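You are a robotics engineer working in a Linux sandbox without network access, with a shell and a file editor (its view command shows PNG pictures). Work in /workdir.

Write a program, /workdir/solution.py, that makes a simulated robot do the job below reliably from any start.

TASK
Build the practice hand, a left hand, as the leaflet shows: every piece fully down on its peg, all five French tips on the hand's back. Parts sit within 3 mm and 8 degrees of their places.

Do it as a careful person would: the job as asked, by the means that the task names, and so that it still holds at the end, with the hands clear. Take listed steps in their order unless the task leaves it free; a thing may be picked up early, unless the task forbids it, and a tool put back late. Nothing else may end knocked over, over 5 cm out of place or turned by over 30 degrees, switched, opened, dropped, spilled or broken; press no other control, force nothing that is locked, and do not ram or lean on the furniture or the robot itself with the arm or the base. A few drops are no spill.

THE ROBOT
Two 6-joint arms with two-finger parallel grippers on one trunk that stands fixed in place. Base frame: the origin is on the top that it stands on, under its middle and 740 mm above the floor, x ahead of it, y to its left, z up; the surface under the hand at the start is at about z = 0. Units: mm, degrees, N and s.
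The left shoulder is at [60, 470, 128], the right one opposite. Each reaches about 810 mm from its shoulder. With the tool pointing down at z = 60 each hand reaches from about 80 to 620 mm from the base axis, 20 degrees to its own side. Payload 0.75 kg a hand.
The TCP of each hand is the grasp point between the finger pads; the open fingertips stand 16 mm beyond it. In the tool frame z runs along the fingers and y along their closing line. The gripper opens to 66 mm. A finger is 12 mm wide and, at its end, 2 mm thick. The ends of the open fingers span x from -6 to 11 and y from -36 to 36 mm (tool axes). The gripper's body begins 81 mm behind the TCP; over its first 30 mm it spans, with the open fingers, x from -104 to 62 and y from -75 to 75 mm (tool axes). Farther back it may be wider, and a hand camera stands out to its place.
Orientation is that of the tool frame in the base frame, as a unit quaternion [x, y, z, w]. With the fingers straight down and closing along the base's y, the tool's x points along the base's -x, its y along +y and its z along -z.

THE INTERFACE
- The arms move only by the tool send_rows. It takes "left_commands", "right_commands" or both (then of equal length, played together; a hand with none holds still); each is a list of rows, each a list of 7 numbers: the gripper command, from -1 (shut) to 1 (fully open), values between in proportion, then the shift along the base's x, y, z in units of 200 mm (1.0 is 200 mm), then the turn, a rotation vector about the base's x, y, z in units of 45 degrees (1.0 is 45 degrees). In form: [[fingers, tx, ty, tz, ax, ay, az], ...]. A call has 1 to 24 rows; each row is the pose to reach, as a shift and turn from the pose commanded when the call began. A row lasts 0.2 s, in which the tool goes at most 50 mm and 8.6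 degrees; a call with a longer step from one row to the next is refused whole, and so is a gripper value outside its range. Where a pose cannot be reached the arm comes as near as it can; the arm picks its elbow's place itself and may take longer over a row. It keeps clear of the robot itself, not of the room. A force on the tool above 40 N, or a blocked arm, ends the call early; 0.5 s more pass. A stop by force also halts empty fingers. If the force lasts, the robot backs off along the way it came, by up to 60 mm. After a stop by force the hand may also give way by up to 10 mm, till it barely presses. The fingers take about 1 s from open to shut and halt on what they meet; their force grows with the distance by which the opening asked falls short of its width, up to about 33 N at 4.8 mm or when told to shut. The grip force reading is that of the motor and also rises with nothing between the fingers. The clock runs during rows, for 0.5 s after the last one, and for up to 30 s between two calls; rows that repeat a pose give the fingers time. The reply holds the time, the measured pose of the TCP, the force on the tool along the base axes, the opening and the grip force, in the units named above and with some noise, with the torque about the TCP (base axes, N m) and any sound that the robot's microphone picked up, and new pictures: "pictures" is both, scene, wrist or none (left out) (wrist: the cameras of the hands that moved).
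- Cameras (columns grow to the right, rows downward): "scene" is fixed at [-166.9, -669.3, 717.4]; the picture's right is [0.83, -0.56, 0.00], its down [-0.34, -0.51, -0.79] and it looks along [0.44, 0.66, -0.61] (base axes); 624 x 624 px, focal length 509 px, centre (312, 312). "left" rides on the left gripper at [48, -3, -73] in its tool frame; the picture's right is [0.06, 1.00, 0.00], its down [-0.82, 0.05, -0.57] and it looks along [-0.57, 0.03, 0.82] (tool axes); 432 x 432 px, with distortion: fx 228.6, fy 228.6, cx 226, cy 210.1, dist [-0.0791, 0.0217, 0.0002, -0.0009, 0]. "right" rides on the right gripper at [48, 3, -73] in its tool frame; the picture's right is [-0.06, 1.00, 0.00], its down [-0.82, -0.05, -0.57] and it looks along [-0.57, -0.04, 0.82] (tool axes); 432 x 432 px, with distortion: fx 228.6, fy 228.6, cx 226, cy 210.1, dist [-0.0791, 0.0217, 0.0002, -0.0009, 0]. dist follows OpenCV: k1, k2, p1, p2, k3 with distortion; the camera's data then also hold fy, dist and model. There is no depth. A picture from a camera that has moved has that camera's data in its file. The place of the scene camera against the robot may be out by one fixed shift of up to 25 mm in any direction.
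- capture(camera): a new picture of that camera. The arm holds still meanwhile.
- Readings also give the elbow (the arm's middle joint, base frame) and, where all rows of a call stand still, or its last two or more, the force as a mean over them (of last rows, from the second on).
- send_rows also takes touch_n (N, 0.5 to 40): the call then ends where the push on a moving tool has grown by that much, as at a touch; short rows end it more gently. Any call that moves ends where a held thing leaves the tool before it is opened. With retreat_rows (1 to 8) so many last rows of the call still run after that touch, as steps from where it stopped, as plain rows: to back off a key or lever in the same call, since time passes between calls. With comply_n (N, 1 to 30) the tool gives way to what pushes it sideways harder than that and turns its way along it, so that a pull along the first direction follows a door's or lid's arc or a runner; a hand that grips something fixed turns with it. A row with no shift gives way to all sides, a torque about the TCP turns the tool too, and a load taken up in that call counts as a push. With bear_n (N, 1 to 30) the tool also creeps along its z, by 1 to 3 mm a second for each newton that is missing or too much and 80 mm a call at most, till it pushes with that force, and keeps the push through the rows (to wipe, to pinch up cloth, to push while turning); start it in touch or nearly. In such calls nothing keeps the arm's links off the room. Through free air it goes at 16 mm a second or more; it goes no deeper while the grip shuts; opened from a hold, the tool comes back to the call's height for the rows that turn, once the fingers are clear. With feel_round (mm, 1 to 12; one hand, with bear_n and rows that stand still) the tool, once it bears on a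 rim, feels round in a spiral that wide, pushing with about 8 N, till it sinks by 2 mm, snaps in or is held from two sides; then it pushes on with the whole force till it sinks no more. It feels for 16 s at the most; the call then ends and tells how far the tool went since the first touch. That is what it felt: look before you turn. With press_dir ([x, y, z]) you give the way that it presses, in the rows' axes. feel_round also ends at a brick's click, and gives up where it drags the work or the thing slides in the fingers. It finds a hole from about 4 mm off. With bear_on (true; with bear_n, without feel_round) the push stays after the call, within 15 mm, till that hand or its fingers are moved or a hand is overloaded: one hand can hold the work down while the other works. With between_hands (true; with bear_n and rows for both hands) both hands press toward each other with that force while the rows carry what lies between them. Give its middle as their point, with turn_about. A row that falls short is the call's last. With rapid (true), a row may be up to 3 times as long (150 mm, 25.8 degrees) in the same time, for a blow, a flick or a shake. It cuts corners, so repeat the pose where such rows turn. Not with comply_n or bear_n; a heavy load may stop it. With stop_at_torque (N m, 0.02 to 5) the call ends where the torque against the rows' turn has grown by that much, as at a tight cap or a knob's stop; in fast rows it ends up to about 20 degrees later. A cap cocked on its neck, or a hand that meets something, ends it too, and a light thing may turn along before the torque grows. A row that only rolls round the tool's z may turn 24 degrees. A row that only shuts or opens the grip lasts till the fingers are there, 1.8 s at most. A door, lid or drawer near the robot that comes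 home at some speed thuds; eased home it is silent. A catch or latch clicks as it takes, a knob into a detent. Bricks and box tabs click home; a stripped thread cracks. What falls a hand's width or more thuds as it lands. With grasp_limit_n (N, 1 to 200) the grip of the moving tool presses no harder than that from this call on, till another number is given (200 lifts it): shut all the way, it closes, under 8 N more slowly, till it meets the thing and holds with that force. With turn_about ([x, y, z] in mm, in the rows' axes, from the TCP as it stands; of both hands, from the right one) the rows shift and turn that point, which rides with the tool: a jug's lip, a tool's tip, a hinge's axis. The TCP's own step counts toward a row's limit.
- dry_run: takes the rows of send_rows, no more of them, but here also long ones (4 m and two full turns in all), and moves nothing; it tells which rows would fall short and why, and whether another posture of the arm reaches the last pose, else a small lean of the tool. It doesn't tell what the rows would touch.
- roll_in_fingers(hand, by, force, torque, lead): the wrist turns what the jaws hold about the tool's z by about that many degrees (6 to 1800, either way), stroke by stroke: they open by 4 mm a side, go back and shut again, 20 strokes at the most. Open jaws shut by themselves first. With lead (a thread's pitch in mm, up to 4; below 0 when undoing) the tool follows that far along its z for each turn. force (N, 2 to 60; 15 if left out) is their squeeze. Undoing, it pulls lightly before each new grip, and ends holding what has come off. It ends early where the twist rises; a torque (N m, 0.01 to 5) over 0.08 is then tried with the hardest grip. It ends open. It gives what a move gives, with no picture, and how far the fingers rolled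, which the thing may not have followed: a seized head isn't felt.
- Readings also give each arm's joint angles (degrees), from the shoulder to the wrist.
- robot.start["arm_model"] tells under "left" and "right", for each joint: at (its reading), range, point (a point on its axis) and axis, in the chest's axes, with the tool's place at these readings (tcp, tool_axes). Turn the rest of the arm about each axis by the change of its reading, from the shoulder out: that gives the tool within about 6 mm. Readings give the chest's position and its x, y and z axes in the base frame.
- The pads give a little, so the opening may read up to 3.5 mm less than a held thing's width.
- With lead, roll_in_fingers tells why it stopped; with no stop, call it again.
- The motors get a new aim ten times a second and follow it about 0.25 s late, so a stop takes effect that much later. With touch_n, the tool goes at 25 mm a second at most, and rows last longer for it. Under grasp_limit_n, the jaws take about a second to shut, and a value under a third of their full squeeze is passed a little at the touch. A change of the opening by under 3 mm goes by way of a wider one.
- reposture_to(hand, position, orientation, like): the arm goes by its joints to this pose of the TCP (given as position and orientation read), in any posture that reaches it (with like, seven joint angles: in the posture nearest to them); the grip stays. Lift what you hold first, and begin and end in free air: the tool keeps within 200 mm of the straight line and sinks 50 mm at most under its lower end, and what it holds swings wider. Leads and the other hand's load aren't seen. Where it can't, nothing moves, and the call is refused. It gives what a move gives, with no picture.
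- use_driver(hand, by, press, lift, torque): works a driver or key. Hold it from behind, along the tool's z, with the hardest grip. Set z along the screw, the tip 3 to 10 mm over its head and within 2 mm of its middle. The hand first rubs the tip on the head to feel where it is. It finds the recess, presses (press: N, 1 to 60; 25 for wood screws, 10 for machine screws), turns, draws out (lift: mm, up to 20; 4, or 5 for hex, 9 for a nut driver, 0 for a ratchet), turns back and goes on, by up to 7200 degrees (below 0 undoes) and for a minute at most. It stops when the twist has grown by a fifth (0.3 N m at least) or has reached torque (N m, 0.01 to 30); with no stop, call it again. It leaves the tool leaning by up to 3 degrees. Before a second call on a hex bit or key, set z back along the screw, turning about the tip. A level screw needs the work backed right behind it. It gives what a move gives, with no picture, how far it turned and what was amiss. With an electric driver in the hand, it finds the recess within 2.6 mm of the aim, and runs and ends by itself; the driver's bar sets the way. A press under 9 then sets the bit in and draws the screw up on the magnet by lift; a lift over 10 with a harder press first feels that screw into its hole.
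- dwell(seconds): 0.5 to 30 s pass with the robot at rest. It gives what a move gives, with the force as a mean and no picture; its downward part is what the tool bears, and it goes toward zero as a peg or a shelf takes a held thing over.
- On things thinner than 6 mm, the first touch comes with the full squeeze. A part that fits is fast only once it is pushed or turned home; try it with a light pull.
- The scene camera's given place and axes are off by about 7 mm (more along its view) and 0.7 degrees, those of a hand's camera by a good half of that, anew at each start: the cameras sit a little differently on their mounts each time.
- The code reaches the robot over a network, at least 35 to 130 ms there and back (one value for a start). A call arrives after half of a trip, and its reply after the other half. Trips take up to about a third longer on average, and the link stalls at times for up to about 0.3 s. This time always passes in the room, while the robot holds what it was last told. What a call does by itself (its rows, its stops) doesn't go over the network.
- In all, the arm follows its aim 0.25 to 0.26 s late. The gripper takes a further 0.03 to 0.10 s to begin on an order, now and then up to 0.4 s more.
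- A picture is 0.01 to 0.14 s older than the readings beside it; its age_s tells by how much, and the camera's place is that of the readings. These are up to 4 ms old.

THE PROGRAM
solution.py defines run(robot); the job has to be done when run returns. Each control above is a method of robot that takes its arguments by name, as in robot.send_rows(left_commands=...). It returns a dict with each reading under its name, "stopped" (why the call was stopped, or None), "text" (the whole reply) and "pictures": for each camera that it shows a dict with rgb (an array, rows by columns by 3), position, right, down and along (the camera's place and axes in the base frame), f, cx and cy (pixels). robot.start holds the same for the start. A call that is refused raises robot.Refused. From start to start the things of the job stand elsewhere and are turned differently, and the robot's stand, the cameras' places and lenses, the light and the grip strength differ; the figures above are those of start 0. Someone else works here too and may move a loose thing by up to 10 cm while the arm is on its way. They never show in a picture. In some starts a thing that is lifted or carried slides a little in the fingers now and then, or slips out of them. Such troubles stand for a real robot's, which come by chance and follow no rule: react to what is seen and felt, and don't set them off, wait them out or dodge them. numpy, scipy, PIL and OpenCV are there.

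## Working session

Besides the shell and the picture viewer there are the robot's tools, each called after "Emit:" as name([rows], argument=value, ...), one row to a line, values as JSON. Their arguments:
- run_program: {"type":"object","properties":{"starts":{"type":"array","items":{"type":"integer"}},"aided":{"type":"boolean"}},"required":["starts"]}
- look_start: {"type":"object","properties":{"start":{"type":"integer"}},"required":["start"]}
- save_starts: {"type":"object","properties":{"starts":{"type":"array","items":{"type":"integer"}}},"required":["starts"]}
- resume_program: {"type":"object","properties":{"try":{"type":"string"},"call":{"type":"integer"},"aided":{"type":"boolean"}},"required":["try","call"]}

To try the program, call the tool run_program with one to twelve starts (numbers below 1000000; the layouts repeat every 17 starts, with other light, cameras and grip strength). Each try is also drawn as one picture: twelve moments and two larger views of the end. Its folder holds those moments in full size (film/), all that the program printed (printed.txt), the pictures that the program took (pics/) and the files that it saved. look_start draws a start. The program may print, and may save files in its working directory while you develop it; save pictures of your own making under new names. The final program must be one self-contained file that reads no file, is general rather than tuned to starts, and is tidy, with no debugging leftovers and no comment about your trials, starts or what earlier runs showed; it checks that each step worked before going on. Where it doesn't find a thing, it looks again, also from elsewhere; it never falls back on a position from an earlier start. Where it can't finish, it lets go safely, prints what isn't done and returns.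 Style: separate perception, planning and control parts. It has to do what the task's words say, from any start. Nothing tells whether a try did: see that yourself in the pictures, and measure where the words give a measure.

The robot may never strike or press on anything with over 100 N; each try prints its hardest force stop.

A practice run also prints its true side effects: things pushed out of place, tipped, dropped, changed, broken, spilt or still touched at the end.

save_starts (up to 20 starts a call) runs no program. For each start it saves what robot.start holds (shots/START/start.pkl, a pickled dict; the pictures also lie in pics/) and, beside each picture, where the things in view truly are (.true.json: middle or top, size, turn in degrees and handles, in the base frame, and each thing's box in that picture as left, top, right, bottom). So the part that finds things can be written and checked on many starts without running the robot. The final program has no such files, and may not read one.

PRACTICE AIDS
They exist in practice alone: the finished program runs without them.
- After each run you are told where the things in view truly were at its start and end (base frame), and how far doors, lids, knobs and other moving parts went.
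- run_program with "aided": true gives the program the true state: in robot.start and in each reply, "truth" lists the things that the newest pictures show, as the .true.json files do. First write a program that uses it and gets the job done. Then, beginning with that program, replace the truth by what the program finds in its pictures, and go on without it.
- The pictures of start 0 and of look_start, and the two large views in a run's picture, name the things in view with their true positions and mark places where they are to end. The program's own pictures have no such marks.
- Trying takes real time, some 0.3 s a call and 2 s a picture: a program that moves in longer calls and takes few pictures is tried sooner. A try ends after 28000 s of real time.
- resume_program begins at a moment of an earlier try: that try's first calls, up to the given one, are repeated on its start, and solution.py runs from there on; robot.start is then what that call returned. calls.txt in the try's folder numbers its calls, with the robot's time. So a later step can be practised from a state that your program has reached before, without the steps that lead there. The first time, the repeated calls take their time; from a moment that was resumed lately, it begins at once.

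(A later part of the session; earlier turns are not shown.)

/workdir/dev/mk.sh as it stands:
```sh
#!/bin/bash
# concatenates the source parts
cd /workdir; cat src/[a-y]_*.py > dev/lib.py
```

```bash
cd /workdir; bash dev/mk.sh; cd dev; OMP_NUM_THREADS=1 python -c "
import lib, builtins, ast
src=open('lib.py').read()
t=ast.parse(src)
names={n.id for n in ast.walk(t) if isinstance(n,ast.Name) and isinstance(n.ctx,ast.Load)}
stored={n.id for n in ast.walk(t) if isinstance(n,ast.Name) and isinstance(n.ctx,ast.Store)}|{a.arg for n in ast.walk(t) if isinstance(n,ast.arguments) for a in n.args+n.kwonlyargs+([n.vararg] if n.vararg else [])+([n.kwarg] if n.kwarg else [])}|{n.name for n in ast.walk(t) if isinstance(n,(ast.FunctionDef,ast.ClassDef,ast.ExceptHandler))}
print(names-stored-set(dir(lib))-set(dir(builtins)))
attrs={n.attr for n in ast.walk(t) if isinstance(n,ast.Attribute) and isinstance(n.ctx,ast.Load)}
defs={n.attr for n in ast.walk(t) if isinstance(n,ast.Attribute) and isinstance(n.ctx,ast.Store)}|stored
import numpy,cv2
print(sorted(attrs-defs-set(dir(numpy))-set(dir(numpy.ndarray))-set(dir(cv2))))
"; cat ../src/g_*.py ../src/h_*.py ../src/i_*.py
```

```text
set()
['LinAlgError', 'Refused', 'as_matrix', 'as_rotvec', 'capture', 'chain', 'default_rng', 'from_matrix', 'from_quat', 'get', 'islice', 'items', 'join', 'lru_cache', 'normal', 'pinv', 'pop', 'product', 'reduceat', 'send_rows', 'simplices', 'suppress', 'uniform', 'values']
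# ================================================================================= planning: space

JOINT_RANGE = np.array([(-170, 170), (-100, 66), (20, 173), (-170, 170), (14, 122), (-170, 170)]) * DEG
WALLS = np.array([375.0, 595.0])
CRUISE = 65.0
LEVERS = np.array([500, 450, 400, 170, 200, 110])
GRIPPER_BODY = [Solid(box((-35, 29), (-77, 77), (-116, -80))), Solid(box((0, 63), (-25, 25), (-125, -79))),
                Solid(np.vstack([box((-106, 0), (-28, 28), (-135, -88)), box((-60, 0), (-28, 28), (-80,))])),
                Solid(box((-45, 45), (-42, 42), (-235, -110)))]


def facing(yaw, tilt):
    """Fingers down, then swung by the tilt toward the yaw's direction; the camera is on the low side."""
    return turn(2, yaw) @ turn(1, np.pi - tilt)


def in_range(joints):
    return np.all((JOINT_RANGE[:, 0] < joints) & (joints < JOINT_RANGE[:, 1]), -1)


def rod(start, end, radius):
    """Balls (x, y, z, radius) along a line."""
    count = int(np.linalg.norm(np.subtract(end, start)) / (0.5 * radius)) + 2
    return np.c_[np.linspace(start, end, count), np.full(count, radius)]


class Shell:
    """Convex solids at poses, joined for quick distances."""

    def __init__(self, placed):
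        planes = [solid.planes @ inverse(pose) for solid, pose in placed]
        self.planes, self.starts = np.float32(np.vstack(planes)), np.cumsum([0] + [len(group) for group in planes[:-1]])
        self.points = np.vstack([carry(pose, solid.points) for solid, pose in placed])
        self.middle = (self.points.min(0) + self.points.max(0)) / 2
        self.radius = np.linalg.norm(self.points - self.middle, axis=1).max()

    def distance(self, pose, balls, cap=60.0):
        local = (balls[:, :3] - pose[:3, 3]) @ pose[:3, :3]
        near = np.linalg.norm(local - self.middle, axis=1) - balls[:, 3] < self.radius + cap
        if not near.any():
            return cap
        heights = self.planes[:, :3] @ np.float32(local[near].T) + self.planes[:, 3:]
        return min(float((np.maximum.reduceat(heights, self.starts).min(0) - balls[near, 3]).min()), cap)


BODY_SHELL = Shell([(solid, np.eye(4)) for solid in GRIPPER_BODY])
BODY_CLOUD = skin_points(GRIPPER_BODY, 25)


@functools.lru_cache(64)
def jaw_shell(opening):
    return Shell([(solid, shift(y=side * opening / 2)) for side, solids in JAWS.items() for solid in solids])


def arm_balls(hand, joints):
    frames = joint_frames(hand, joints)
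    shoulder, elbow, wrist = (frames[n][:3, 3] for n in (1, 2, 4))
    crook = carry(frames[1], (0, 0, UPPER_ARM[2]))
    return np.vstack([rod(shoulder, crook, 38), rod(crook, elbow, 50), rod(elbow, wrist, 42)])


def fixture_balls(board, leaflet):
    """The mast, the arms' feet, the board's studs and the leaflet, which leans behind the board."""
    ring = oval(1, 1, 0, power=2, count=16)
    balls = [np.c_[ring * 30 + (0, 0, z), np.full(16, 14)] for z in (8, 24, 40)]
    balls += [rod((0, 0, 50), (-5, 0, 100), 36), rod((-5, 0, 100), (-170, 0, 470), 28)]
    for hand in HANDS:
        foot = SHOULDER[hand] * (1, 1, 0)
        balls += [np.c_[oval(a, a, z, power=2, count=32) + foot, np.full(32, 15)] for a, z in ((97, 5), (57, 25), (57, 46), (57, 67))]
        balls += [rod(foot + (0, 0, 100), foot + (0, 0, 125), 62), rod(foot + (-70, 0, 20), foot + (-170, 0, 20), 65)]
    sheet = carry(leaflet @ SHEET, box((7,), np.linspace(-203, 203, 28), np.linspace(0, 298, 21)))
    balls += [rod(*carry(leaflet @ SHEET, box((4,), (y,), (0, 300))), 9) for y in (-209, 209)]
    studs = np.array(STUDS)
    return np.vstack(balls + [np.c_[sheet, np.full(len(sheet), 12)], np.c_[carry(board, studs[:, :3]), studs[:, 3]]])


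class Space:
    """The room as one arm meets it at present."""
    BODY_MARGIN, ARM_MARGIN = 3.0, 8.0

    def __init__(self, world, hand, without=(), parked=False, coming=()):
        """Parked: the other arm will have gone out of the way. Coming: seats that count as filled."""
        self.hand, self.tool, self.board = hand, world.tools[hand], world.board.pose
        leaflets = [self.board @ shift(175, y) for y in (-90, 90)] if world.leaflet is None else [world.leaflet]
        balls = [fixture_balls(self.board, leaflet) for leaflet in leaflets] + [world.clutter]
        things = [thing for thing in world.things if thing.kind != "board" and thing not in without and thing.parent is not self.tool]
        for thing in [*things, *coming]:
            cloud = CLOUDS[thing.kind]
            balls.append(np.c_[carry(thing.pose, cloud), np.full(len(cloud), 0.5)])
        for other in world.tools.values():
            if other is not self.tool and not parked:
                grip = carry(other.pose, np.vstack([BODY_CLOUD, jaw_shell(round(other.stance.opening)).points]))
                balls += [np.c_[grip, np.full(len(grip), 25)], arm_balls(other.hand, other.stance.joints) + (0, 0, 0, 15)]
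        self.balls = np.vstack(balls)
        far = np.linalg.norm(self.balls[:, :2] - SHOULDER[hand][:2], axis=1) > 260
        self.tall = thinned(self.balls[far & (self.balls[:, 2] > 50)], 18)

    def floor(self, points):
        return floor_under(self.board, points, 4)

    def walls(self, points):
        return (WALLS - carry(inverse(self.board), points)[:, :2]).min(1)

    def shell_room(self, shell, pose):
        points = carry(pose, shell.points)
        return min(shell.distance(pose, self.balls), (points[:, 2] - self.floor(points)).min(), self.walls(points).min())

    def room(self, joints, opening, load=None):
        """How far the arm, its gripper and the shell that it holds stay from everything."""
        if not in_range(joints):
            return -100.0
        pose, arm = self.tool.pose_at(joints), arm_balls(self.hand, joints)
        gaps = [self.shell_room(jaw_shell(round(opening)), pose), self.shell_room(BODY_SHELL, pose) - self.BODY_MARGIN,
                (cdist(arm[:, :3], self.tall[:, :3]) - arm[:, 3:] - self.tall[:, 3]).min() - self.ARM_MARGIN,
                (self.walls(arm[:, :3]) - arm[:, 3]).min()]
        return min(gaps + ([self.shell_room(load, pose)] if load else []))

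    def sweep(self, start, end, step=14.0):
        """Joint angles along the straight line in joint space."""
        count = int(np.ceil(abs(end - start) @ LEVERS / step * 0.6)) + 1
        return np.linspace(start, end, count + 1)[1:]

    def paced(self, start, path, opening, load):
        """Cuts a path into steps, which are the shorter the tighter the way is."""
        steps = []
        for a, b in zip([start] + path, path):
            fine = np.vstack([a, self.sweep(a, b, 7)])
            rooms = np.array([self.room(joints, opening, load) for joints in fine])
            tips = np.array([self.tool.pose_at(joints)[:3, 3] for joints in fine])
            lengths = np.maximum(np.linalg.norm(np.diff(tips, axis=0), axis=1), 110 * abs(np.diff(fine, axis=0)).max(1))
            rows = np.r_[0, np.cumsum(lengths / np.clip(1.2 * np.minimum(rooms[1:], rooms[:-1]), 7, 34) + 1e-9)]
            shares = np.interp(np.linspace(0, rows[-1], int(rows[-1]) + 2)[1:], rows, np.linspace(0, 1, len(fine)))
            steps += [a + share * (b - a) for share in shares] + [b] * int(rooms[-1] < 30)
        return steps


class Router:
    """Finds a free path between two postures. Near its ends it may be as tight and as low as they are."""

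    def __init__(self, space, start, end, opening, load):
        self.space, self.tool, self.opening, self.load = space, space.tool, opening, load
        self.start, self.end, self.known, self.margin, self.widening = tuple(start), tuple(end), {}, 0.0, 0.0
        self.ends = [(self.tool.pose_at(joints), space.room(joints, opening, load)) for joints in (start, end)]
        self.underside = np.vstack([shell.points for shell in (jaw_shell(round(opening)), BODY_SHELL, load) if shell])

    def height(self, pose):
        return (self.underside @ pose[2, :3]).min() + pose[2, 3]

    def free(self, a, b):
        if (a, b) not in self.known:
            path = self.space.sweep(np.array(a), np.array(b))
            self.known[a, b] = all(map(self.roomy, itertools.chain(path[::-8], path)))
        return self.known[a, b]

    def roomy(self, joints):
        pose = self.tool.pose_at(joints)
        ways = [(pose[:3, 3] - at[:3, 3], at, room) for at, room in self.ends]
        lowest = min([CRUISE] + [self.height(at) - 3 + 2 * self.widening * np.hypot(*way[:2]) for way, at, _ in ways])
        need = min([self.margin] + [room - 1.5 + self.widening * np.linalg.norm(way) for way, _, room in ways])
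        return self.height(pose) > lowest and self.space.room(joints, self.opening, self.load) > need

    def plain_ways(self):
        """Straight, over the middle, or up from either end."""
        yield []
        for rise in (40, 90, 160):
            yield [self.tool.readings_for(shift(z=rise) @ self.tool.pose_at(np.add(self.start, self.end) / 2))]
        outs, ins = ([self.tool.readings_for(shift(z=rise) @ pose @ shift(z=-back)) for rise in (30, 70, 130) for back in (0, 40)]
                     for pose, _ in self.ends)
        yield from ([via] for via in outs + ins)
        yield from ([a, b] for a, b in itertools.product(outs, ins))

    def grown_way(self, tries):
        """Grows a tree of free steps from each end till the two see each other."""
        trees, dice = [{self.start: [self.start]}, {self.end: [self.end]}], np.random.default_rng(len(self.known))
        for n in range(tries):
            own, other = trees[n % 2], trees[1 - n % 2]
            base = list(own)[int(len(own) * dice.random() ** 0.5)]
            node = tuple(base + (dice.normal(size=6) - (0, 0.5, 0, 0, 0, 0)) * dice.uniform(8, 70) / LEVERS)
            if self.free(base, node):
                own[node] = own[base] + [node]
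                nearest = min(other, key=lambda joints: np.linalg.norm(np.subtract(joints, node) * LEVERS))
                if self.free(node, nearest):
                    return self.shortened((own[node] + other[nearest][::-1])[::-1 if n % 2 else 1])
        return None

    def shortened(self, stops):
        if len(stops) == 1:
            return []
        far = next((n for n in range(len(stops) - 1, 1, -1) if self.free(stops[0], stops[n])), 1)
        return [np.array(stops[far])] + self.shortened(stops[far:])

    def path(self, patient):
        """A list of joint angles, or None."""
        for tries in (0, 700)[:1 + patient]:
            for self.margin, self.widening in ((22, 0.15), (14, 0.07), (10, 0.03)):
                self.known = {}
                for vias in filter(lambda vias: all(map(in_range, vias)), () if tries else self.plain_ways()):
                    stops = [self.start, *map(tuple, vias), self.end]
                    if all(map(self.free, stops, stops[1:])):
                        return [np.array(stop) for stop in stops[1:]]
                path = self.grown_way(tries)
                if path:
                    return path
        return None


def strain(joints):
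    """A cost that prefers easy postures."""
    _, _, elbow, roll, wrist, spin = np.moveaxis(joints, -1, 0)
    near_limits = np.maximum(0, [35 * DEG - wrist, wrist - 112 * DEG, 45 * DEG - elbow, elbow - 162 * DEG, abs(spin) - 155 * DEG])
    return abs(roll) + 0.2 * abs(spin) + 3 * near_limits.sum(0)


def viewpoints(world, space, target, distance, wish, lowest=0.0, room=15.0):
    """Postures in which the hand's camera sees a point clear of the jaws, the best first.

    wish gives a cost for the direction of view.
    """
    camera, sight, found = world.cameras[space.hand].local[:3, 3], unit((-0.14, 0, 1)), []
    for yaw, tilt in itertools.product(np.arange(0, 360, 20) * DEG, np.array([-20, -8, 5, 18, 30, 42, 54, 66]) * DEG):
        pose = facing(yaw, tilt)
        way = pose[:3, :3] @ sight
        pose[:3, 3] = target - distance * way - pose[:3, :3] @ camera
        joints = space.tool.readings_for(pose)
        if in_range(joints) and abs(joints[3]) < 100 * DEG and pose[2, 3] > lowest:
            effort = 0.25 * np.linalg.norm(joints - space.tool.stance.joints)
            found.append((wish(way) + 0.4 * strain(joints) + effort, joints))
    return (joints for _, joints in sorted(found, key=lambda entry: entry[0]) if space.room(joints, OPEN) > room)


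def toward(azimuth, lean):
    """A wish for a direction of view."""
    best = np.array([np.cos(azimuth) * np.sin(lean), np.sin(azimuth) * np.sin(lean), -np.cos(lean)])
    return lambda way: 4 * np.linalg.norm(way - best)


def unhidden(world, target, without, lean, known, hand=None):
    """A wish for a free view of a point at about this lean, far from known directions and past a hand's gripper."""
    placed = [(HULLS[thing.kind], thing.pose) for thing in world.things if thing.kind != "board" and thing not in without]
    placed += [(solid, np.eye(4)) for solid in MAST] + [(LEAFLET, world.leaflet)]
    if hand:
        tool = world.tools[hand]
        placed += [(solid, tool.pose) for solid in GRIPPER_BODY]
        placed += [(solid, tool.pose @ shift(y=side * tool.stance.opening / 2)) for side in JAWS for solid in JAWS[side]]
    shell, depths = Shell(placed), np.arange(12, 160, 6.0)[:, None]

    def wish(way):
        gap = shell.distance(np.eye(4), np.c_[target - depths * way, 0 * depths], 12)
        apart = min([1.0] + [np.linalg.norm(np.cross(way, other)) for other in known])
        return 2.5 * abs(np.arccos(-way[2]) - lean) + 0.25 * (12 - gap) + 5 * (1 - apart)
    return wish


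# ================================================================================ planning: grasps

BACK = 38.0
GRIP_HEIGHT = {"wrist piece": 24, "cuff": 6, "palm": 48, "thumb joint": 14, "long joint": 18, "short joint": 11.5,
               "fingertip": 11, "thumb tip": 12.5}


class Grasp:
    """A pose of the tool in a piece's frame, with the jaws' edges centred on the piece at some place of it."""

    def __init__(self, kind, place, spin, tilt, cost, span=45):
        pose = place @ facing(spin, tilt) @ shift(*-PAD) @ shift(z=2.5 * (abs(tilt) > 70 * DEG))
        faces = []
        for side in (-1, 1):
            eyes = carry(pose, [PAD + (x, side * span, z) for x in (-4, 0, 4) for z in (0, -2.5)])
            way = -side * pose[None, :3, 1]
            faces.append(side * (span - min(solid.entry(eye, way)[0] for eye in eyes for solid in SHAPES[kind])))
        self.pose, self.width, self.cost = pose @ shift(y=np.mean(faces)), faces[1] - faces[0], cost
        cloud = np.pad(np.vstack([CLOUDS[kind], CORNERS[kind]]), ((0, 0), (0, 1)))
        widths = {min(OPEN, round(self.width + extra)) for extra in (22, 14, 8) if self.width < OPEN - 7}
        self.openings = [width for width in sorted(widths, reverse=True)
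                         if min(jaw_shell(width).distance(self.pose, cloud), BODY_SHELL.distance(self.pose, cloud) - 3) > 1.5]
        self.load = Shell([(HULLS[kind], inverse(self.pose))])

    def slipped(self, held):
        """The same grasp, with the piece as it now sits in the jaws."""
        grasp = copy.copy(self)
        grasp.pose, grasp.load = inverse(held.local), Shell([(HULLS[held.kind], held.local)])
        return grasp


def tilt_cost(tilt):
    return 0.4 * ((tilt - 12 * DEG) / (30 * DEG)) ** 2


@functools.lru_cache(None)
def standing_grasps(kind):
    spins = {"wrist piece": (0, 90, 180), "cuff": (0, 20, 160, 180), "palm": (0, 180)}.get(kind, (0, 15, 30, 60, 90, 120, 150, 165, 180))
    return [Grasp(kind, shift(z=GRIP_HEIGHT[kind]), spin * DEG, tilt, tilt_cost(tilt) + 1.2 * abs(np.sin(spin * DEG)))
            for spin in {way * spin % 360 for spin in spins for way in (-1, 1)}
            for tilt in np.array([-35, -20, -5, 8, 20, 32, 45]) * DEG]


def lying_grasps(kind, pose):
    """Grasps with level jaws: from the piece's top end, to stand it up, and from above, to carry it elsewhere."""
    costs = {36: 0.3, 44: 0, 52: 0.1, 60: 0.4, 75: 0.3, 90: 0, 105: 0.3, 120: 0.6, 135: 1}
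    places = [(shift(z=GRIP_HEIGHT[kind]), 45, costs)]
    if kind == "palm":
        places = [(seat @ shift(z=z), 9, {tilt: costs.get(tilt, 0.2) + 0.015 * abs(seat[0, 3]) for tilt in tilts})
                  for seat in KNUCKLES for z, tilts in ((5, (36, 44, 52, 60)), (9.5, (70, 80, 90, 100)))]
    grasps = []
    for place, span, tilts in places:
        up = (pose @ place)[2, :3]
        spin, rise = np.arctan2(-up[1], -up[0]), np.arcsin(up[2])
        for tilt, cost in tilts.items():
            grasps += [Grasp(kind, place, spin, tilt * DEG - rise, cost, span),
                       Grasp(kind, place, spin + np.pi, rise - tilt * DEG, cost, span)]
    return grasps


def grasps_for(kind, pose):
    return [grasp for grasp in (standing_grasps(kind) if stands(pose) else lying_grasps(kind, pose)) if grasp.openings]


class Station:
    """A pose at which a piece is taken up or put down, with the way straight up from it."""

    def __init__(self, pose, rise=25.0, seat=False):
        self.pose, self.seat = pose, seat
        self.above = pose @ shift(z=rise) if seat else shift(z=rise) @ pose
        self.known = {}

    def strains(self, space, grasps):
        """How hard the arm finds each grasp here; inf where it cannot reach."""
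        if (space, *grasps) not in self.known:
            poses = np.array([grasp.pose for grasp in grasps])
            joints = space.tool.rough_readings(np.array([self.pose @ poses, self.pose @ poses @ shift(z=-BACK), self.above @ poses]))
            good = in_range(joints).all(0) & (np.ptp(joints, axis=0).max(-1) < 60 * DEG)
            self.known[(space, *grasps)] = np.where(good, strain(joints).max(0), np.inf)
        return self.known[(space, *grasps)]

    def opening(self, space, grasp):
        """The widest opening of the jaws that leaves room here, and how much; or None."""
        if (space.hand, grasp) not in self.known:
            self.known[space.hand, grasp] = None
            at, back, above = (space.tool.readings_for(pose) for pose in (
                self.pose @ grasp.pose, self.pose @ grasp.pose @ shift(z=-BACK), self.above @ grasp.pose))
            rooms = {opening: min(space.room(joints, opening) for joints in (at, (at + back) / 2, back)) for opening in grasp.openings}
            opening = max(rooms, key=lambda width: min(rooms[width], (width - grasp.width) / 2))
            if rooms[opening] > 1.5 and min(space.room(above, grasp.width, grasp.load), space.room((at + above) / 2, grasp.width)) > 1:
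                self.known[space.hand, grasp] = opening, min(rooms[opening], (opening - grasp.width) / 2)
        return self.known[space.hand, grasp]


class Transfer:
    """One arm takes a piece from one station to another."""

    def __init__(self, hand, grasp, start, end, openings, cost):
        self.hand, self.grasp, self.start, self.end, self.openings, self.cost = hand, grasp, start, end, openings, cost

    def undone(self):
        return Transfer(self.hand, self.grasp, self.end, self.start, self.openings[::-1], self.cost)


class Planner:
    """Finds the next transfer that brings a loose piece nearer to a seat, or out of the way."""

    def __init__(self, world, piece, coming=()):
        """Coming: seats that count as filled."""
        self.world, self.piece, self.kind, self.start = world, piece, piece.kind, Station(piece.pose)
        self.spaces = {hand: Space(world, hand, [piece], True, coming) for hand in HANDS}
        self.upright = grasps_for(piece.kind, np.eye(4))

    def transfer(self, start, ends, grasps):
        """The best transfer from a station to one of some others, or None."""
        options = []
        for hand in HANDS:
            first = start.strains(self.spaces[hand], grasps) + [grasp.cost for grasp in grasps]
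            for end in ends if np.isfinite(first).any() else ():
                costs = first + end.strains(self.spaces[hand], grasps)
                options += [(costs[n], hand, grasps[n], end) for n in np.flatnonzero(np.isfinite(costs))]
        best = None
        for cost, hand, grasp, end in sorted(options, key=lambda option: option[0]):
            if best and cost > best.cost:
                break
            taking = start.opening(self.spaces[hand], grasp)
            leaving = taking and end.opening(self.spaces[hand], grasp)
            if leaving:
                cost += sum(0.3 * max(0, 6 - room) for _, room in (taking, leaving))
                if not best or cost < best.cost:
                    best = Transfer(hand, grasp, start, end, (taking[0], leaving[0]), cost)
        return best

    def spots(self):
        """Free, flat places: between the arms and in front of each."""
        space, radius = self.spaces["right"], np.abs(CLOUDS[self.kind][:, :2]).max()
        foot = np.abs(CLOUDS[self.kind][CLOUDS[self.kind][:, 2] < 2, :2]).max()
        grid = box(np.arange(-250, 140, 10), np.arange(-320, 321, 10), (0,))
        edge = abs((abs(grid[:, :2]) - np.array(BOARD_SIZE) / 2).max(1))
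        studs = cdist(grid[:, :2], np.array(STUDS)[:, :2]).min(1)
        grid = carry(space.board, grid[(edge > foot + 12) & (studs > foot + 14)])
        balls = thinned(space.balls[(space.balls[:, 2] < 120) & (space.balls[:, 2] + space.balls[:, 3] > 14)], 8)
        room = (cdist(grid[:, :2], balls[:, :2]) - balls[:, 3]).min(1) - radius
        grid[:, 2] = space.floor(grid)
        for ideal in ((210, 0), (260, 190), (260, -190), (170, 80), (170, -80)):
            score = np.linalg.norm(grid[:, :2] - ideal, axis=1) - 2.5 * np.minimum(room, 55) + 1000 * (room < 16)
            yield grid[score.argmin()]

    def stopovers(self, pose):
        """For each free spot, the stations that are this pose turned about the vertical."""
        cloud = CLOUDS[self.kind] @ pose[:3, :3].T
        centred = make_pose(pose[:3, :3], -np.r_[cloud[:, :2].mean(0), cloud[:, 2].min()])
        return [[Station(shift(*spot) @ turn(2, yaw) @ centred) for yaw in np.arange(0, 360, 20) * DEG] for spot in self.spots()]

    def rough(self, start, ends, grasps):
        """The cost of the best transfer if nothing were in the way."""
        costs = [grasp.cost for grasp in grasps]
        return min((start.strains(space, grasps) + [end.strains(space, grasps) for end in ends] + costs).min()
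                   for space in self.spaces.values())

    def by_way_of(self, grasps, spots, onward_grasps, ends):
        """The cost and the first of the best two transfers that lead to one of the ends."""
        best = (np.inf, None)
        for stations in spots if onward_grasps else ():
            bounds = [self.rough(self.start, [station], grasps) + self.rough(station, ends, onward_grasps) for station in stations]
            for n in np.argsort(bounds)[:6]:
                first = bounds[n] < best[0] - 0.3 and self.transfer(self.start, [stations[n]], grasps)
                second = first and self.transfer(stations[n], ends, onward_grasps)
                if second and first.cost + second.cost < best[0]:
                    best = first.cost + second.cost, first
        return best

    def to_seat(self, seat):
        """Straight onto the seat, else to stand on a spot from which it can go there, else to lie where it can be stood up."""
        turns, grasps = (0, np.pi) if self.kind in EITHER_WAY else (0,), grasps_for(self.kind, self.start.pose)
        seats = [Station(seat.pose @ turn(2, angle), seat.rise, seat=True) for angle in turns]
        if not grasps:
            return None
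        upright = self.stopovers(np.eye(4))
        if stands(self.start.pose):
            direct = self.transfer(self.start, seats, grasps)
            if direct and direct.cost < 3:
                return direct
            cost, first = self.by_way_of(grasps, upright, grasps, seats)
            return direct if direct and direct.cost < cost + 1 else first or self.transfer(self.start, sum(upright, []), grasps)
        upending = [grasp for grasp in grasps if grasp.pose[2, 2] < -0.4]
        first = upending and self.by_way_of(upending, upright, self.upright, seats)[1]
        if upending and not (first and first.cost < 4):
            first = self.transfer(self.start, sum(upright, []), upending)
        if first and first.cost < 4:
            return first
        cost, carried = self.by_way_of(grasps, self.stopovers(self.start.pose), upending, sum(upright, [])[::2])
        return first if first and first.cost < cost + 1 else carried

    def can_take(self):
        """Whether there is an easy grasp."""
        grasps = grasps_for(self.kind, self.start.pose)
        transfer = grasps and self.transfer(self.start, [self.start], grasps)
        return bool(transfer) and transfer.cost < 4

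    def aside(self, coming):
        """To a spot that is free even when the coming seats are filled."""
        grasps = grasps_for(self.kind, self.start.pose)
        spots = Planner(self.world, self.piece, coming).stopovers(np.eye(4) if stands(self.start.pose) else self.start.pose)
        ends = [station for stations in spots for station in stations if np.linalg.norm(station.pose[:2, 3] - self.start.pose[:2, 3]) > 60]
        return self.transfer(self.start, ends, grasps) if grasps else None

    def refuge(self, hand, grasp):
        """A transfer that stands the piece, which this hand holds, on a free spot; or None."""
        space = self.spaces[hand]
        options = [(station.strains(space, [grasp])[0], station) for stations in self.stopovers(np.eye(4)) for station in stations]
        for cost, station in sorted(options, key=lambda option: option[0]):
            leaving = np.isfinite(cost) and station.opening(space, grasp)
            if leaving:
                return Transfer(hand, grasp, self.start, station, (leaving[0], leaving[0]), cost)
        return None
```

Emit:
run_program(starts=[0,1,4,5,8,13,14,15], aided=true)

```text
start 0: the program ran to its end; ended at 845 s after 338 calls; force stops 0; side effects: none; picture: runs/023_start0/film.png
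truly, at the start (base frame, mm): wrist piece middle [278.0, -154.0, 37.0], turned 104.0 degrees; gold cuff middle [110.0, -168.0, 12.0], turned 102.0 degrees; palm piece middle [438.0, -290.0, 14.0], turned -91.0 degrees; long finger joint middle [133.0, 217.0, 30.0], turned -114.0 degrees; short finger joint middle [103.0, 144.0, 22.0], turned -138.0 degrees; fingertip middle [129.0, 0.0, 22.0], turned -22.0 degrees; long finger joint middle [277.0, 123.0, 30.0], turned 0.0 degrees; short finger joint middle [77.0, 274.0, 22.0], turned -171.0 degrees; fingertip middle [136.0, -73.0, 22.0], turned -47.0 degrees; long finger joint middle [204.0, 371.0, 24.0], turned -155.0 degrees; short finger joint middle [64.0, 118.0, 22.0], turned 24.0 degrees; fingertip middle [251.0, 392.0, 16.0], turned 44.0 degrees; long finger joint middle [298.0, 344.0, 9.0], turned -1.0 degrees; short finger joint middle [36.0, 170.0, 16.0], turned -162.0 degrees; fingertip middle [188.0, -46.0, 22.0], turned 23.0 degrees; thumb joint middle [176.0, 21.0, 26.0], turned -127.0 degrees
truly, at the end (base frame, mm): wrist piece middle [275.0, -10.0, 55.0], turned 90.0 degrees; gold cuff middle [275.0, -10.0, 30.0], turned 88.0 degrees; palm piece middle [490.0, -346.0, 14.0], turned -80.0 degrees; long finger joint middle [133.0, 217.0, 30.0], turned -114.0 degrees; short finger joint middle [103.0, 144.0, 22.0], turned -138.0 degrees; fingertip middle [129.0, 0.0, 22.0], turned -22.0 degrees; long finger joint middle [277.0, 123.0, 30.0], turned 0.0 degrees; short finger joint middle [77.0, 274.0, 22.0], turned -171.0 degrees; fingertip middle [136.0, -73.0, 22.0], turned -47.0 degrees; long finger joint middle [204.0, 371.0, 24.0], turned -155.0 degrees; short finger joint middle [64.0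, 118.0, 22.0], turned 24.0 degrees; fingertip middle [251.0, 392.0, 16.0], turned 44.0 degrees; long finger joint middle [298.0, 344.0, 9.0], turned -1.0 degrees; short finger joint middle [36.0, 170.0, 16.0], turned -162.0 degrees; fingertip middle [188.0, -46.0, 22.0], turned 23.0 degrees; thumb joint middle [176.0, 21.0, 26.0], turned -127.0 degrees
palm: the right arm was stopped: stopped in row 10 (right hand): the held thing left the tool; the commanded pose is now the measured one
Not done: the palm is not on; the thumb joint is not on; the little finger's long joint is not on; the ring finger's long joint is not on; the middle finger's long joint is not on; the index finger's long joint is not on; the little finger's short joint is not on; the ring finger's short joint is not on; the middle finger's short joint is not on; the index finger's short joint is not on; the thumb tip is not on; the little fingertip is not on; the ring fingertip is not on; the middle fingertip is not on; the index fingertip is not on
cpu 181

start 1: the program ran to its end; ended at 1678 s after 947 calls; force stops 0; side effects: none; picture: runs/023_start1/film.png
truly, at the start (base frame, mm): wrist piece middle [300.0, -127.0, 37.0], turned -87.0 degrees; gold cuff middle [217.0, -206.0, 12.0], turned -101.0 degrees; palm piece middle [325.0, -252.0, 56.0], turned -90.0 degrees; long finger joint middle [415.0, 187.0, 30.0], turned 5.0 degrees; short finger joint middle [315.0, 171.0, 22.0], turned 175.0 degrees; fingertip middle [167.0, 125.0, 22.0], turned 135.0 degrees; long finger joint middle [120.0, 171.0, 30.0], turned 70.0 degrees; short finger joint middle [446.0, 315.0, 16.0], turned -177.0 degrees; fingertip middle [376.0, 127.0, 22.0], turned -96.0 degrees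; long finger joint middle [178.0, -54.0, 30.0], turned 151.0 degrees; short finger joint middle [197.0, -96.0, 22.0], turned -128.0 degrees; fingertip middle [187.0, 78.0, 22.0], turned 114.0 degrees; long finger joint middle [113.0, 249.0, 30.0], turned -131.0 degrees; short finger joint middle [451.0, 352.0, 8.0], turned -91.0 degrees; fingertip middle [334.0, 309.0, 22.0], turned -97.0 degrees; thumb joint middle [139.0, -121.0, 26.0], turned -43.0 degrees
truly, at the end (base frame, mm): wrist piece middle [325.0, 40.0, 55.0], turned -90.0 degrees; gold cuff middle [324.0, 39.0, 30.0], turned -90.0 degrees; palm piece middle [326.0, 50.0, 118.0], turned 89.0 degrees; long finger joint middle [325.0, 1.0, 165.0], turned -92.0 degrees; short finger joint middle [324.0, -5.0, 193.0], turned 88.0 degrees; fingertip middle [326.0, 52.0, 228.0], turned 87.0 degrees; long finger joint middle [326.0, 75.0, 174.0], turned 89.0 degrees; short finger joint middle [325.0, 25.0, 204.0], turned 88.0 degrees; fingertip middle [324.0, -8.0, 213.0], turned -92.0 degrees; long finger joint middle [325.0, 26.0, 175.0], turned 87.0 degrees; short finger joint middle [325.0, 52.0, 208.0], turned -93.0 degrees; fingertip middle [325.0, 24.0, 224.0], turned -95.0 degrees; long finger joint middle [326.0, 51.0, 179.0], turned -93.0 degrees; short finger joint middle [326.0, 79.0, 203.0], turned 89.0 degrees; fingertip middle [326.0, 81.0, 223.0], turned 88.0 degrees; thumb joint middle [326.0, 103.0, 130.0], turned 89.0 degrees
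The practice hand is built.
cpu 182

start 4: the program ran to its end; ended at 1672 s after 921 calls; force stops 0; side effects: none; picture: runs/023_start4/film.png
truly, at the start (base frame, mm): wrist piece middle [262.0, -62.0, 37.0], turned 35.0 degrees; gold cuff middle [163.0, -215.0, 12.0], turned -173.0 degrees; palm piece middle [326.0, -195.0, 56.0], turned 98.0 degrees; long finger joint middle [209.0, 355.0, 24.0], turned -85.0 degrees; short finger joint middle [208.0, 285.0, 22.0], turned -110.0 degrees; fingertip middle [382.0, 104.0, 22.0], turned 49.0 degrees; long finger joint middle [465.0, -119.0, 30.0], turned 41.0 degrees; short finger joint middle [403.0, 270.0, 22.0], turned 172.0 degrees; fingertip middle [279.0, 304.0, 22.0], turned 151.0 degrees; long finger joint middle [189.0, -81.0, 30.0], turned 30.0 degrees; short finger joint middle [204.0, 63.0, 22.0], turned 161.0 degrees; fingertip middle [276.0, -144.0, 22.0], turned 27.0 degrees; long finger joint middle [365.0, 277.0, 30.0], turned 0.0 degrees; short finger joint middle [400.0, 381.0, 16.0], turned 160.0 degrees; fingertip middle [452.0, 215.0, 22.0], turned -68.0 degrees; thumb joint middle [280.0, 57.0, 26.0], turned 74.0 degrees
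truly, at the end (base frame, mm): wrist piece middle [375.0, -10.0, 55.0], turned 89.0 degrees; gold cuff middle [375.0, -10.0, 30.0], turned -90.0 degrees; palm piece middle [376.0, 0.0, 118.0], turned 89.0 degrees; long finger joint middle [375.0, -24.0, 175.0], turned 85.0 degrees; short finger joint middle [377.0, 28.0, 203.0], turned 88.0 degrees; fingertip middle [374.0, -58.0, 214.0], turned -88.0 degrees; long finger joint middle [374.0, -49.0, 165.0], turned 89.0 degrees; short finger joint middle [376.0, 1.0, 208.0], turned 90.0 degrees; fingertip middle [375.0, -26.0, 224.0], turned -98.0 degrees; long finger joint middle [376.0, 1.0, 180.0], turned 89.0 degrees; short finger joint middle [375.0, -25.0, 204.0], turned -94.0 degrees; fingertip middle [375.0, 1.0, 228.0], turned -90.0 degrees; long finger joint middle [376.0, 25.0, 174.0], turned -92.0 degrees; short finger joint middle [374.0, -54.0, 193.0], turned -90.0 degrees; fingertip middle [376.0, 31.0, 223.0], turned -91.0 degrees; thumb joint middle [377.0, 53.0, 130.0], turned 91.0 degrees
little finger's long joint: the jaws did not get round the long joint
The practice hand is built.
cpu 164

start 5: the program ran to its end; ended at 1678 s after 952 calls; force stops 0; side effects: none; picture: runs/023_start5/film.png
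truly, at the start (base frame, mm): wrist piece middle [280.0, -128.0, 37.0], turned -121.0 degrees; gold cuff middle [58.0, -240.0, 12.0], turned 159.0 degrees; palm piece middle [351.0, -292.0, 56.0], turned 136.0 degrees; long finger joint middle [270.0, 124.0, 30.0], turned -39.0 degrees; short finger joint middle [177.0, -51.0, 22.0], turned -26.0 degrees; fingertip middle [102.0, 24.0, 22.0], turned 29.0 degrees; long finger joint middle [172.0, 261.0, 30.0], turned -26.0 degrees; short finger joint middle [182.0, 76.0, 22.0], turned 106.0 degrees; fingertip middle [82.0, -16.0, 22.0], turned 53.0 degrees; long finger joint middle [208.0, 344.0, 9.0], turned -176.0 degrees; short finger joint middle [349.0, 354.0, 16.0], turned 80.0 degrees; fingertip middle [101.0, 152.0, 22.0], turned 29.0 degrees; long finger joint middle [104.0, 211.0, 30.0], turned 141.0 degrees; short finger joint middle [181.0, -159.0, 22.0], turned -142.0 degrees; fingertip middle [180.0, -100.0, 22.0], turned 69.0 degrees; thumb joint middle [193.0, 134.0, 26.0], turned 70.0 degrees
truly, at the end (base frame, mm): wrist piece middle [275.0, -10.0, 55.0], turned -90.0 degrees; gold cuff middle [276.0, -9.0, 30.0], turned 92.0 degrees; palm piece middle [275.0, 0.0, 118.0], turned 91.0 degrees; long finger joint middle [276.0, -49.0, 165.0], turned -90.0 degrees; short finger joint middle [276.0, -55.0, 193.0], turned -90.0 degrees; fingertip middle [275.0, 31.0, 223.0], turned 89.0 degrees; long finger joint middle [275.0, 1.0, 179.0], turned 90.0 degrees; short finger joint middle [275.0, 2.0, 208.0], turned 90.0 degrees; fingertip middle [277.0, -58.0, 214.0], turned 90.0 degrees; long finger joint middle [275.0, 26.0, 174.0], turned 91.0 degrees; short finger joint middle [275.0, 29.0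, 203.0], turned 90.0 degrees; fingertip middle [275.0, 2.0, 228.0], turned 88.0 degrees; long finger joint middle [276.0, -24.0, 175.0], turned -89.0 degrees; short finger joint middle [275.0, -25.0, 204.0], turned -89.0 degrees; fingertip middle [276.0, -26.0, 224.0], turned 93.0 degrees; thumb joint middle [274.0, 53.0, 130.0], turned 91.0 degrees
The practice hand is built.
cpu 185

start 8: the program ran to its end; ended at 2874 s after 1769 calls; force stops 1, the hardest at 40 N; side effects: none; picture: runs/023_start8/film.png
truly, at the start (base frame, mm): wrist piece middle [267.0, -31.0, 37.0], turned -67.0 degrees; gold cuff middle [377.0, -112.0, 12.0], turned -47.0 degrees; palm piece middle [409.0, -187.0, 56.0], turned 180.0 degrees; long finger joint middle [381.0, 246.0, 30.0], turned 32.0 degrees; short finger joint middle [176.0, 367.0, 22.0], turned 179.0 degrees; fingertip middle [320.0, 282.0, 22.0], turned -62.0 degrees; long finger joint middle [400.0, 360.0, 30.0], turned -100.0 degrees; short finger joint middle [191.0, 246.0, 22.0], turned -141.0 degrees; fingertip middle [468.0, 360.0, 22.0], turned 19.0 degrees; long finger joint middle [84.0, 323.0, 24.0], turned 116.0 degrees; short finger joint middle [205.0, -53.0, 22.0], turned 35.0 degrees; fingertip middle [496.0, 304.0, 8.0], turned 78.0 degrees; long finger joint middle [309.0, 153.0, 30.0], turned -117.0 degrees; short finger joint middle [209.0, 338.0, 22.0], turned 27.0 degrees; fingertip middle [138.0, 182.0, 8.0], turned -90.0 degrees; thumb joint middle [204.0, 141.0, 26.0], turned 98.0 degrees
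truly, at the end (base frame, mm): wrist piece middle [385.0, 33.0, 55.0], turned -102.0 degrees; gold cuff middle [385.0, 31.0, 30.0], turned 79.0 degrees; palm piece middle [387.0, 43.0, 118.0], turned 79.0 degrees; long finger joint middle [271.0, 67.0, 15.0], turned 146.0 degrees; short finger joint middle [320.0, 202.0, 14.0], turned 0.0 degrees; fingertip middle [187.0, 80.0, 22.0], turned -79.0 degrees; long finger joint middle [369.0, -76.0, 15.0], turned 149.0 degrees; short finger joint middle [299.0, -14.0, 14.0], turned -148.0 degrees; fingertip middle [215.0, -106.0, 22.0], turned 104.0 degrees; long finger joint middle [404.0, 159.0, 15.0], turned 160.0 degrees; short finger joint middle [337.0, -137.0, 14.0], turned -129.0 degrees; fingertip middle [496.0, 304.0, 8.0], turned 78.0 degrees; long finger joint middle [276.0, -75.0, 15.0], turned -11.0 degrees; short finger joint middle [272.0, -20.0, 14.0], turned -81.0 degrees; fingertip middle [138.0, 182.0, 8.0], turned -90.0 degrees; thumb joint middle [398.0, 95.0, 130.0], turned 79.0 degrees
thumb tip: the thumb tip does not go on
thumb tip: the thumb tip sits badly in the jaws
thumb tip: the jaws did not get round the thumb tip
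thumb tip: the jaws did not get round the thumb tip
thumb tip: the thumb tip does not go on
thumb tip: the jaws did not get round the thumb tip
thumb tip: the jaws did not get round the thumb tip
thumb tip: the jaws did not get round the thumb tip
thumb tip: the thumb tip did not stay on
little fingertip: a pose is out of reach
little fingertip: the fingertip is no longer there
little fingertip: the fingertip does not go on
little fingertip: the fingertip does not go on
ended by OutOfTime
Not done: the thumb tip is not on; the little fingertip is not on; the ring fingertip is not on; the middle fingertip is not on; the index fingertip is not on
cpu 347

start 13: the program ran to its end; ended at 2780 s after 1707 calls; force stops 0; side effects: none; picture: runs/023_start13/film.png
truly, at the start (base frame, mm): wrist piece middle [305.0, -124.0, 37.0], turned 95.0 degrees; gold cuff middle [171.0, -262.0, 12.0], turned 68.0 degrees; palm piece middle [405.0, -294.0, 56.0], turned 105.0 degrees; long finger joint middle [226.0, 213.0, 30.0], turned -134.0 degrees; short finger joint middle [270.0, 365.0, 16.0], turned -151.0 degrees; fingertip middle [384.0, 148.0, 22.0], turned -114.0 degrees; long finger joint middle [457.0, 270.0, 30.0], turned 40.0 degrees; short finger joint middle [408.0, 81.0, 22.0], turned -118.0 degrees; fingertip middle [92.0, 311.0, 16.0], turned -153.0 degrees; long finger joint middle [203.0, 269.0, 30.0], turned -138.0 degrees; short finger joint middle [236.0, 4.0, 22.0], turned -78.0 degrees; fingertip middle [217.0, -123.0, 22.0], turned 155.0 degrees; long finger joint middle [199.0, 95.0, 30.0], turned -109.0 degrees; short finger joint middle [193.0, 51.0, 22.0], turned -170.0 degrees; fingertip middle [481.0, 370.0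, 16.0], turned -80.0 degrees; thumb joint middle [131.0, 122.0, 11.0], turned -90.0 degrees
truly, at the end (base frame, mm): wrist piece middle [375.0, -10.0, 55.0], turned 89.0 degrees; gold cuff middle [375.0, -10.0, 30.0], turned 90.0 degrees; palm piece middle [375.0, 0.0, 118.0], turned 88.0 degrees; long finger joint middle [375.0, 2.0, 179.0], turned 86.0 degrees; short finger joint middle [376.0, 30.0, 203.0], turned 86.0 degrees; fingertip middle [113.0, 99.0, 16.0], turned 77.0 degrees; long finger joint middle [374.0, -48.0, 165.0], turned 90.0 degrees; short finger joint middle [375.0, 3.0, 208.0], turned -93.0 degrees; fingertip middle [374.0, -58.0, 213.0], turned 91.0 degrees; long finger joint middle [376.0, 26.0, 174.0], turned -93.0 degrees; short finger joint middle [374.0, -54.0, 193.0], turned -90.0 degrees; fingertip middle [376.0, 3.0, 228.0], turned 87.0 degrees; long finger joint middle [375.0, -23.0, 175.0], turned -91.0 degrees; short finger joint middle [375.0, -25.0, 204.0], turned -91.0 degrees; fingertip middle [375.0, -25.0, 224.0], turned 89.0 degrees; thumb joint middle [377.0, 54.0, 130.0], turned 89.0 degrees
palm: the palm sits badly in the jaws
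thumb tip: the jaws did not get round the thumb tip
thumb tip: the jaws did not get round the thumb tip
little fingertip: the fingertip does not go on
little fingertip: the fingertip sits badly in the jaws
little fingertip: the fingertip does not go on
little fingertip: the fingertip does not go on
little fingertip: a move was refused: row 1 steps farther than a row can; nothing moved
ended by OutOfTime
Not done: the thumb tip does not sit right; the index fingertip is not on
cpu 254

start 14: the program ran to its end; ended at 2033 s after 1136 calls; force stops 0; side effects: none; picture: runs/023_start14/film.png
truly, at the start (base frame, mm): wrist piece middle [279.0, -150.0, 37.0], turned -11.0 degrees; gold cuff middle [106.0, -297.0, 12.0], turned 99.0 degrees; palm piece middle [311.0, -322.0, 56.0], turned -171.0 degrees; long finger joint middle [145.0, 40.0, 30.0], turned -3.0 degrees; short finger joint middle [34.0, 181.0, 8.0], turned 81.0 degrees; fingertip middle [155.0, 336.0, 8.0], turned -180.0 degrees; long finger joint middle [274.0, 165.0, 30.0], turned 43.0 degrees; short finger joint middle [191.0, 167.0, 22.0], turned 102.0 degrees; fingertip middle [363.0, -19.0, 22.0], turned 27.0 degrees; long finger joint middle [268.0, 388.0, 24.0], turned -180.0 degrees; short finger joint middle [357.0, 279.0, 22.0], turned 44.0 degrees; fingertip middle [214.0, 320.0, 22.0], turned -19.0 degrees; long finger joint middle [200.0, 278.0, 30.0], turned -90.0 degrees; short finger joint middle [30.0, -108.0, 8.0], turned -94.0 degrees; fingertip middle [109.0, 25.0, 22.0], turned -54.0 degrees; thumb joint middle [101.0, 133.0, 26.0], turned 123.0 degrees
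truly, at the end (base frame, mm): wrist piece middle [275.0, -10.0, 55.0], turned 90.0 degrees; gold cuff middle [275.0, -9.0, 30.0], turned 89.0 degrees; palm piece middle [275.0, 0.0, 118.0], turned 90.0 degrees; long finger joint middle [276.0, -24.0, 175.0], turned 89.0 degrees; short finger joint middle [275.0, 29.0, 203.0], turned -90.0 degrees; fingertip middle [275.0, 32.0, 223.0], turned -90.0 degrees; long finger joint middle [276.0, -49.0, 165.0], turned 90.0 degrees; short finger joint middle [275.0, 2.0, 208.0], turned 90.0 degrees; fingertip middle [275.0, 2.0, 228.0], turned 90.0 degrees; long finger joint middle [275.0, 26.0, 174.0], turned 90.0 degrees; short finger joint middle [275.0, -54.0, 193.0], turned -90.0 degrees; fingertip middle [275.0, -58.0, 213.0], turned -90.0 degrees; long finger joint middle [275.0, 1.0, 179.0], turned 90.0 degrees; short finger joint middle [276.0, -25.0, 204.0], turned 89.0 degrees; fingertip middle [276.0, -27.0, 224.0], turned 89.0 degrees; thumb joint middle [275.0, 53.0, 130.0], turned 90.0 degrees
ring finger's short joint: the jaws did not get round the short joint
ring finger's short joint: the jaws did not get round the short joint
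The practice hand is built.
cpu 221

start 15: the program ran to its end; ended at 1517 s after 883 calls; force stops 0; side effects: none; picture: runs/023_start15/film.png
truly, at the start (base frame, mm): wrist piece middle [158.0, -7.0, 37.0], turned 176.0 degrees; gold cuff middle [208.0, -130.0, 12.0], turned -100.0 degrees; palm piece middle [320.0, -165.0, 56.0], turned -90.0 degrees; long finger joint middle [313.0, 180.0, 30.0], turned -89.0 degrees; short finger joint middle [350.0, 337.0, 22.0], turned -45.0 degrees; fingertip middle [334.0, 454.0, 16.0], turned 82.0 degrees; long finger joint middle [354.0, 281.0, 30.0], turned -117.0 degrees; short finger joint middle [138.0, 111.0, 22.0], turned 56.0 degrees; fingertip middle [110.0, 227.0, 22.0], turned -80.0 degrees; long finger joint middle [91.0, 343.0, 30.0], turned 83.0 degrees; short finger joint middle [288.0, 422.0, 16.0], turned -156.0 degrees; fingertip middle [98.0, -122.0, 22.0], turned -119.0 degrees; long finger joint middle [189.0, 250.0, 30.0], turned 63.0 degrees; short finger joint middle [212.0, -60.0, 22.0], turned 142.0 degrees; fingertip middle [387.0, 416.0, 16.0], turned 15.0 degrees; thumb joint middle [85.0, -264.0, 26.0], turned 84.0 degrees
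truly, at the end (base frame, mm): wrist piece middle [275.0, 40.0, 55.0], turned 90.0 degrees; gold cuff middle [275.0, 42.0, 30.0], turned -93.0 degrees; palm piece middle [276.0, 50.0, 118.0], turned 89.0 degrees; long finger joint middle [275.0, 51.0, 179.0], turned -91.0 degrees; short finger joint middle [275.0, -5.0, 193.0], turned -89.0 degrees; fingertip middle [275.0, -8.0, 213.0], turned 91.0 degrees; long finger joint middle [275.0, 26.0, 175.0], turned -90.0 degrees; short finger joint middle [275.0, 52.0, 208.0], turned 90.0 degrees; fingertip middle [276.0, 52.0, 228.0], turned 91.0 degrees; long finger joint middle [276.0, 75.0, 174.0], turned 89.0 degrees; short finger joint middle [276.0, 79.0, 203.0], turned 89.0 degrees; fingertip middle [276.0, 82.0, 223.0], turned -93.0 degrees; long finger joint middle [275.0, 1.0, 165.0], turned 91.0 degrees; short finger joint middle [276.0, 25.0, 204.0], turned 90.0 degrees; fingertip middle [276.0, 24.0, 224.0], turned 88.0 degrees; thumb joint middle [276.0, 103.0, 130.0], turned -91.0 degrees
wrist piece: the left arm was stopped: stopped in row 10 (left hand): the held thing left the tool; the commanded pose is now the measured one
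wrist piece: the wrist piece is no longer there
Not done: the cuff does not sit right
cpu 148
```

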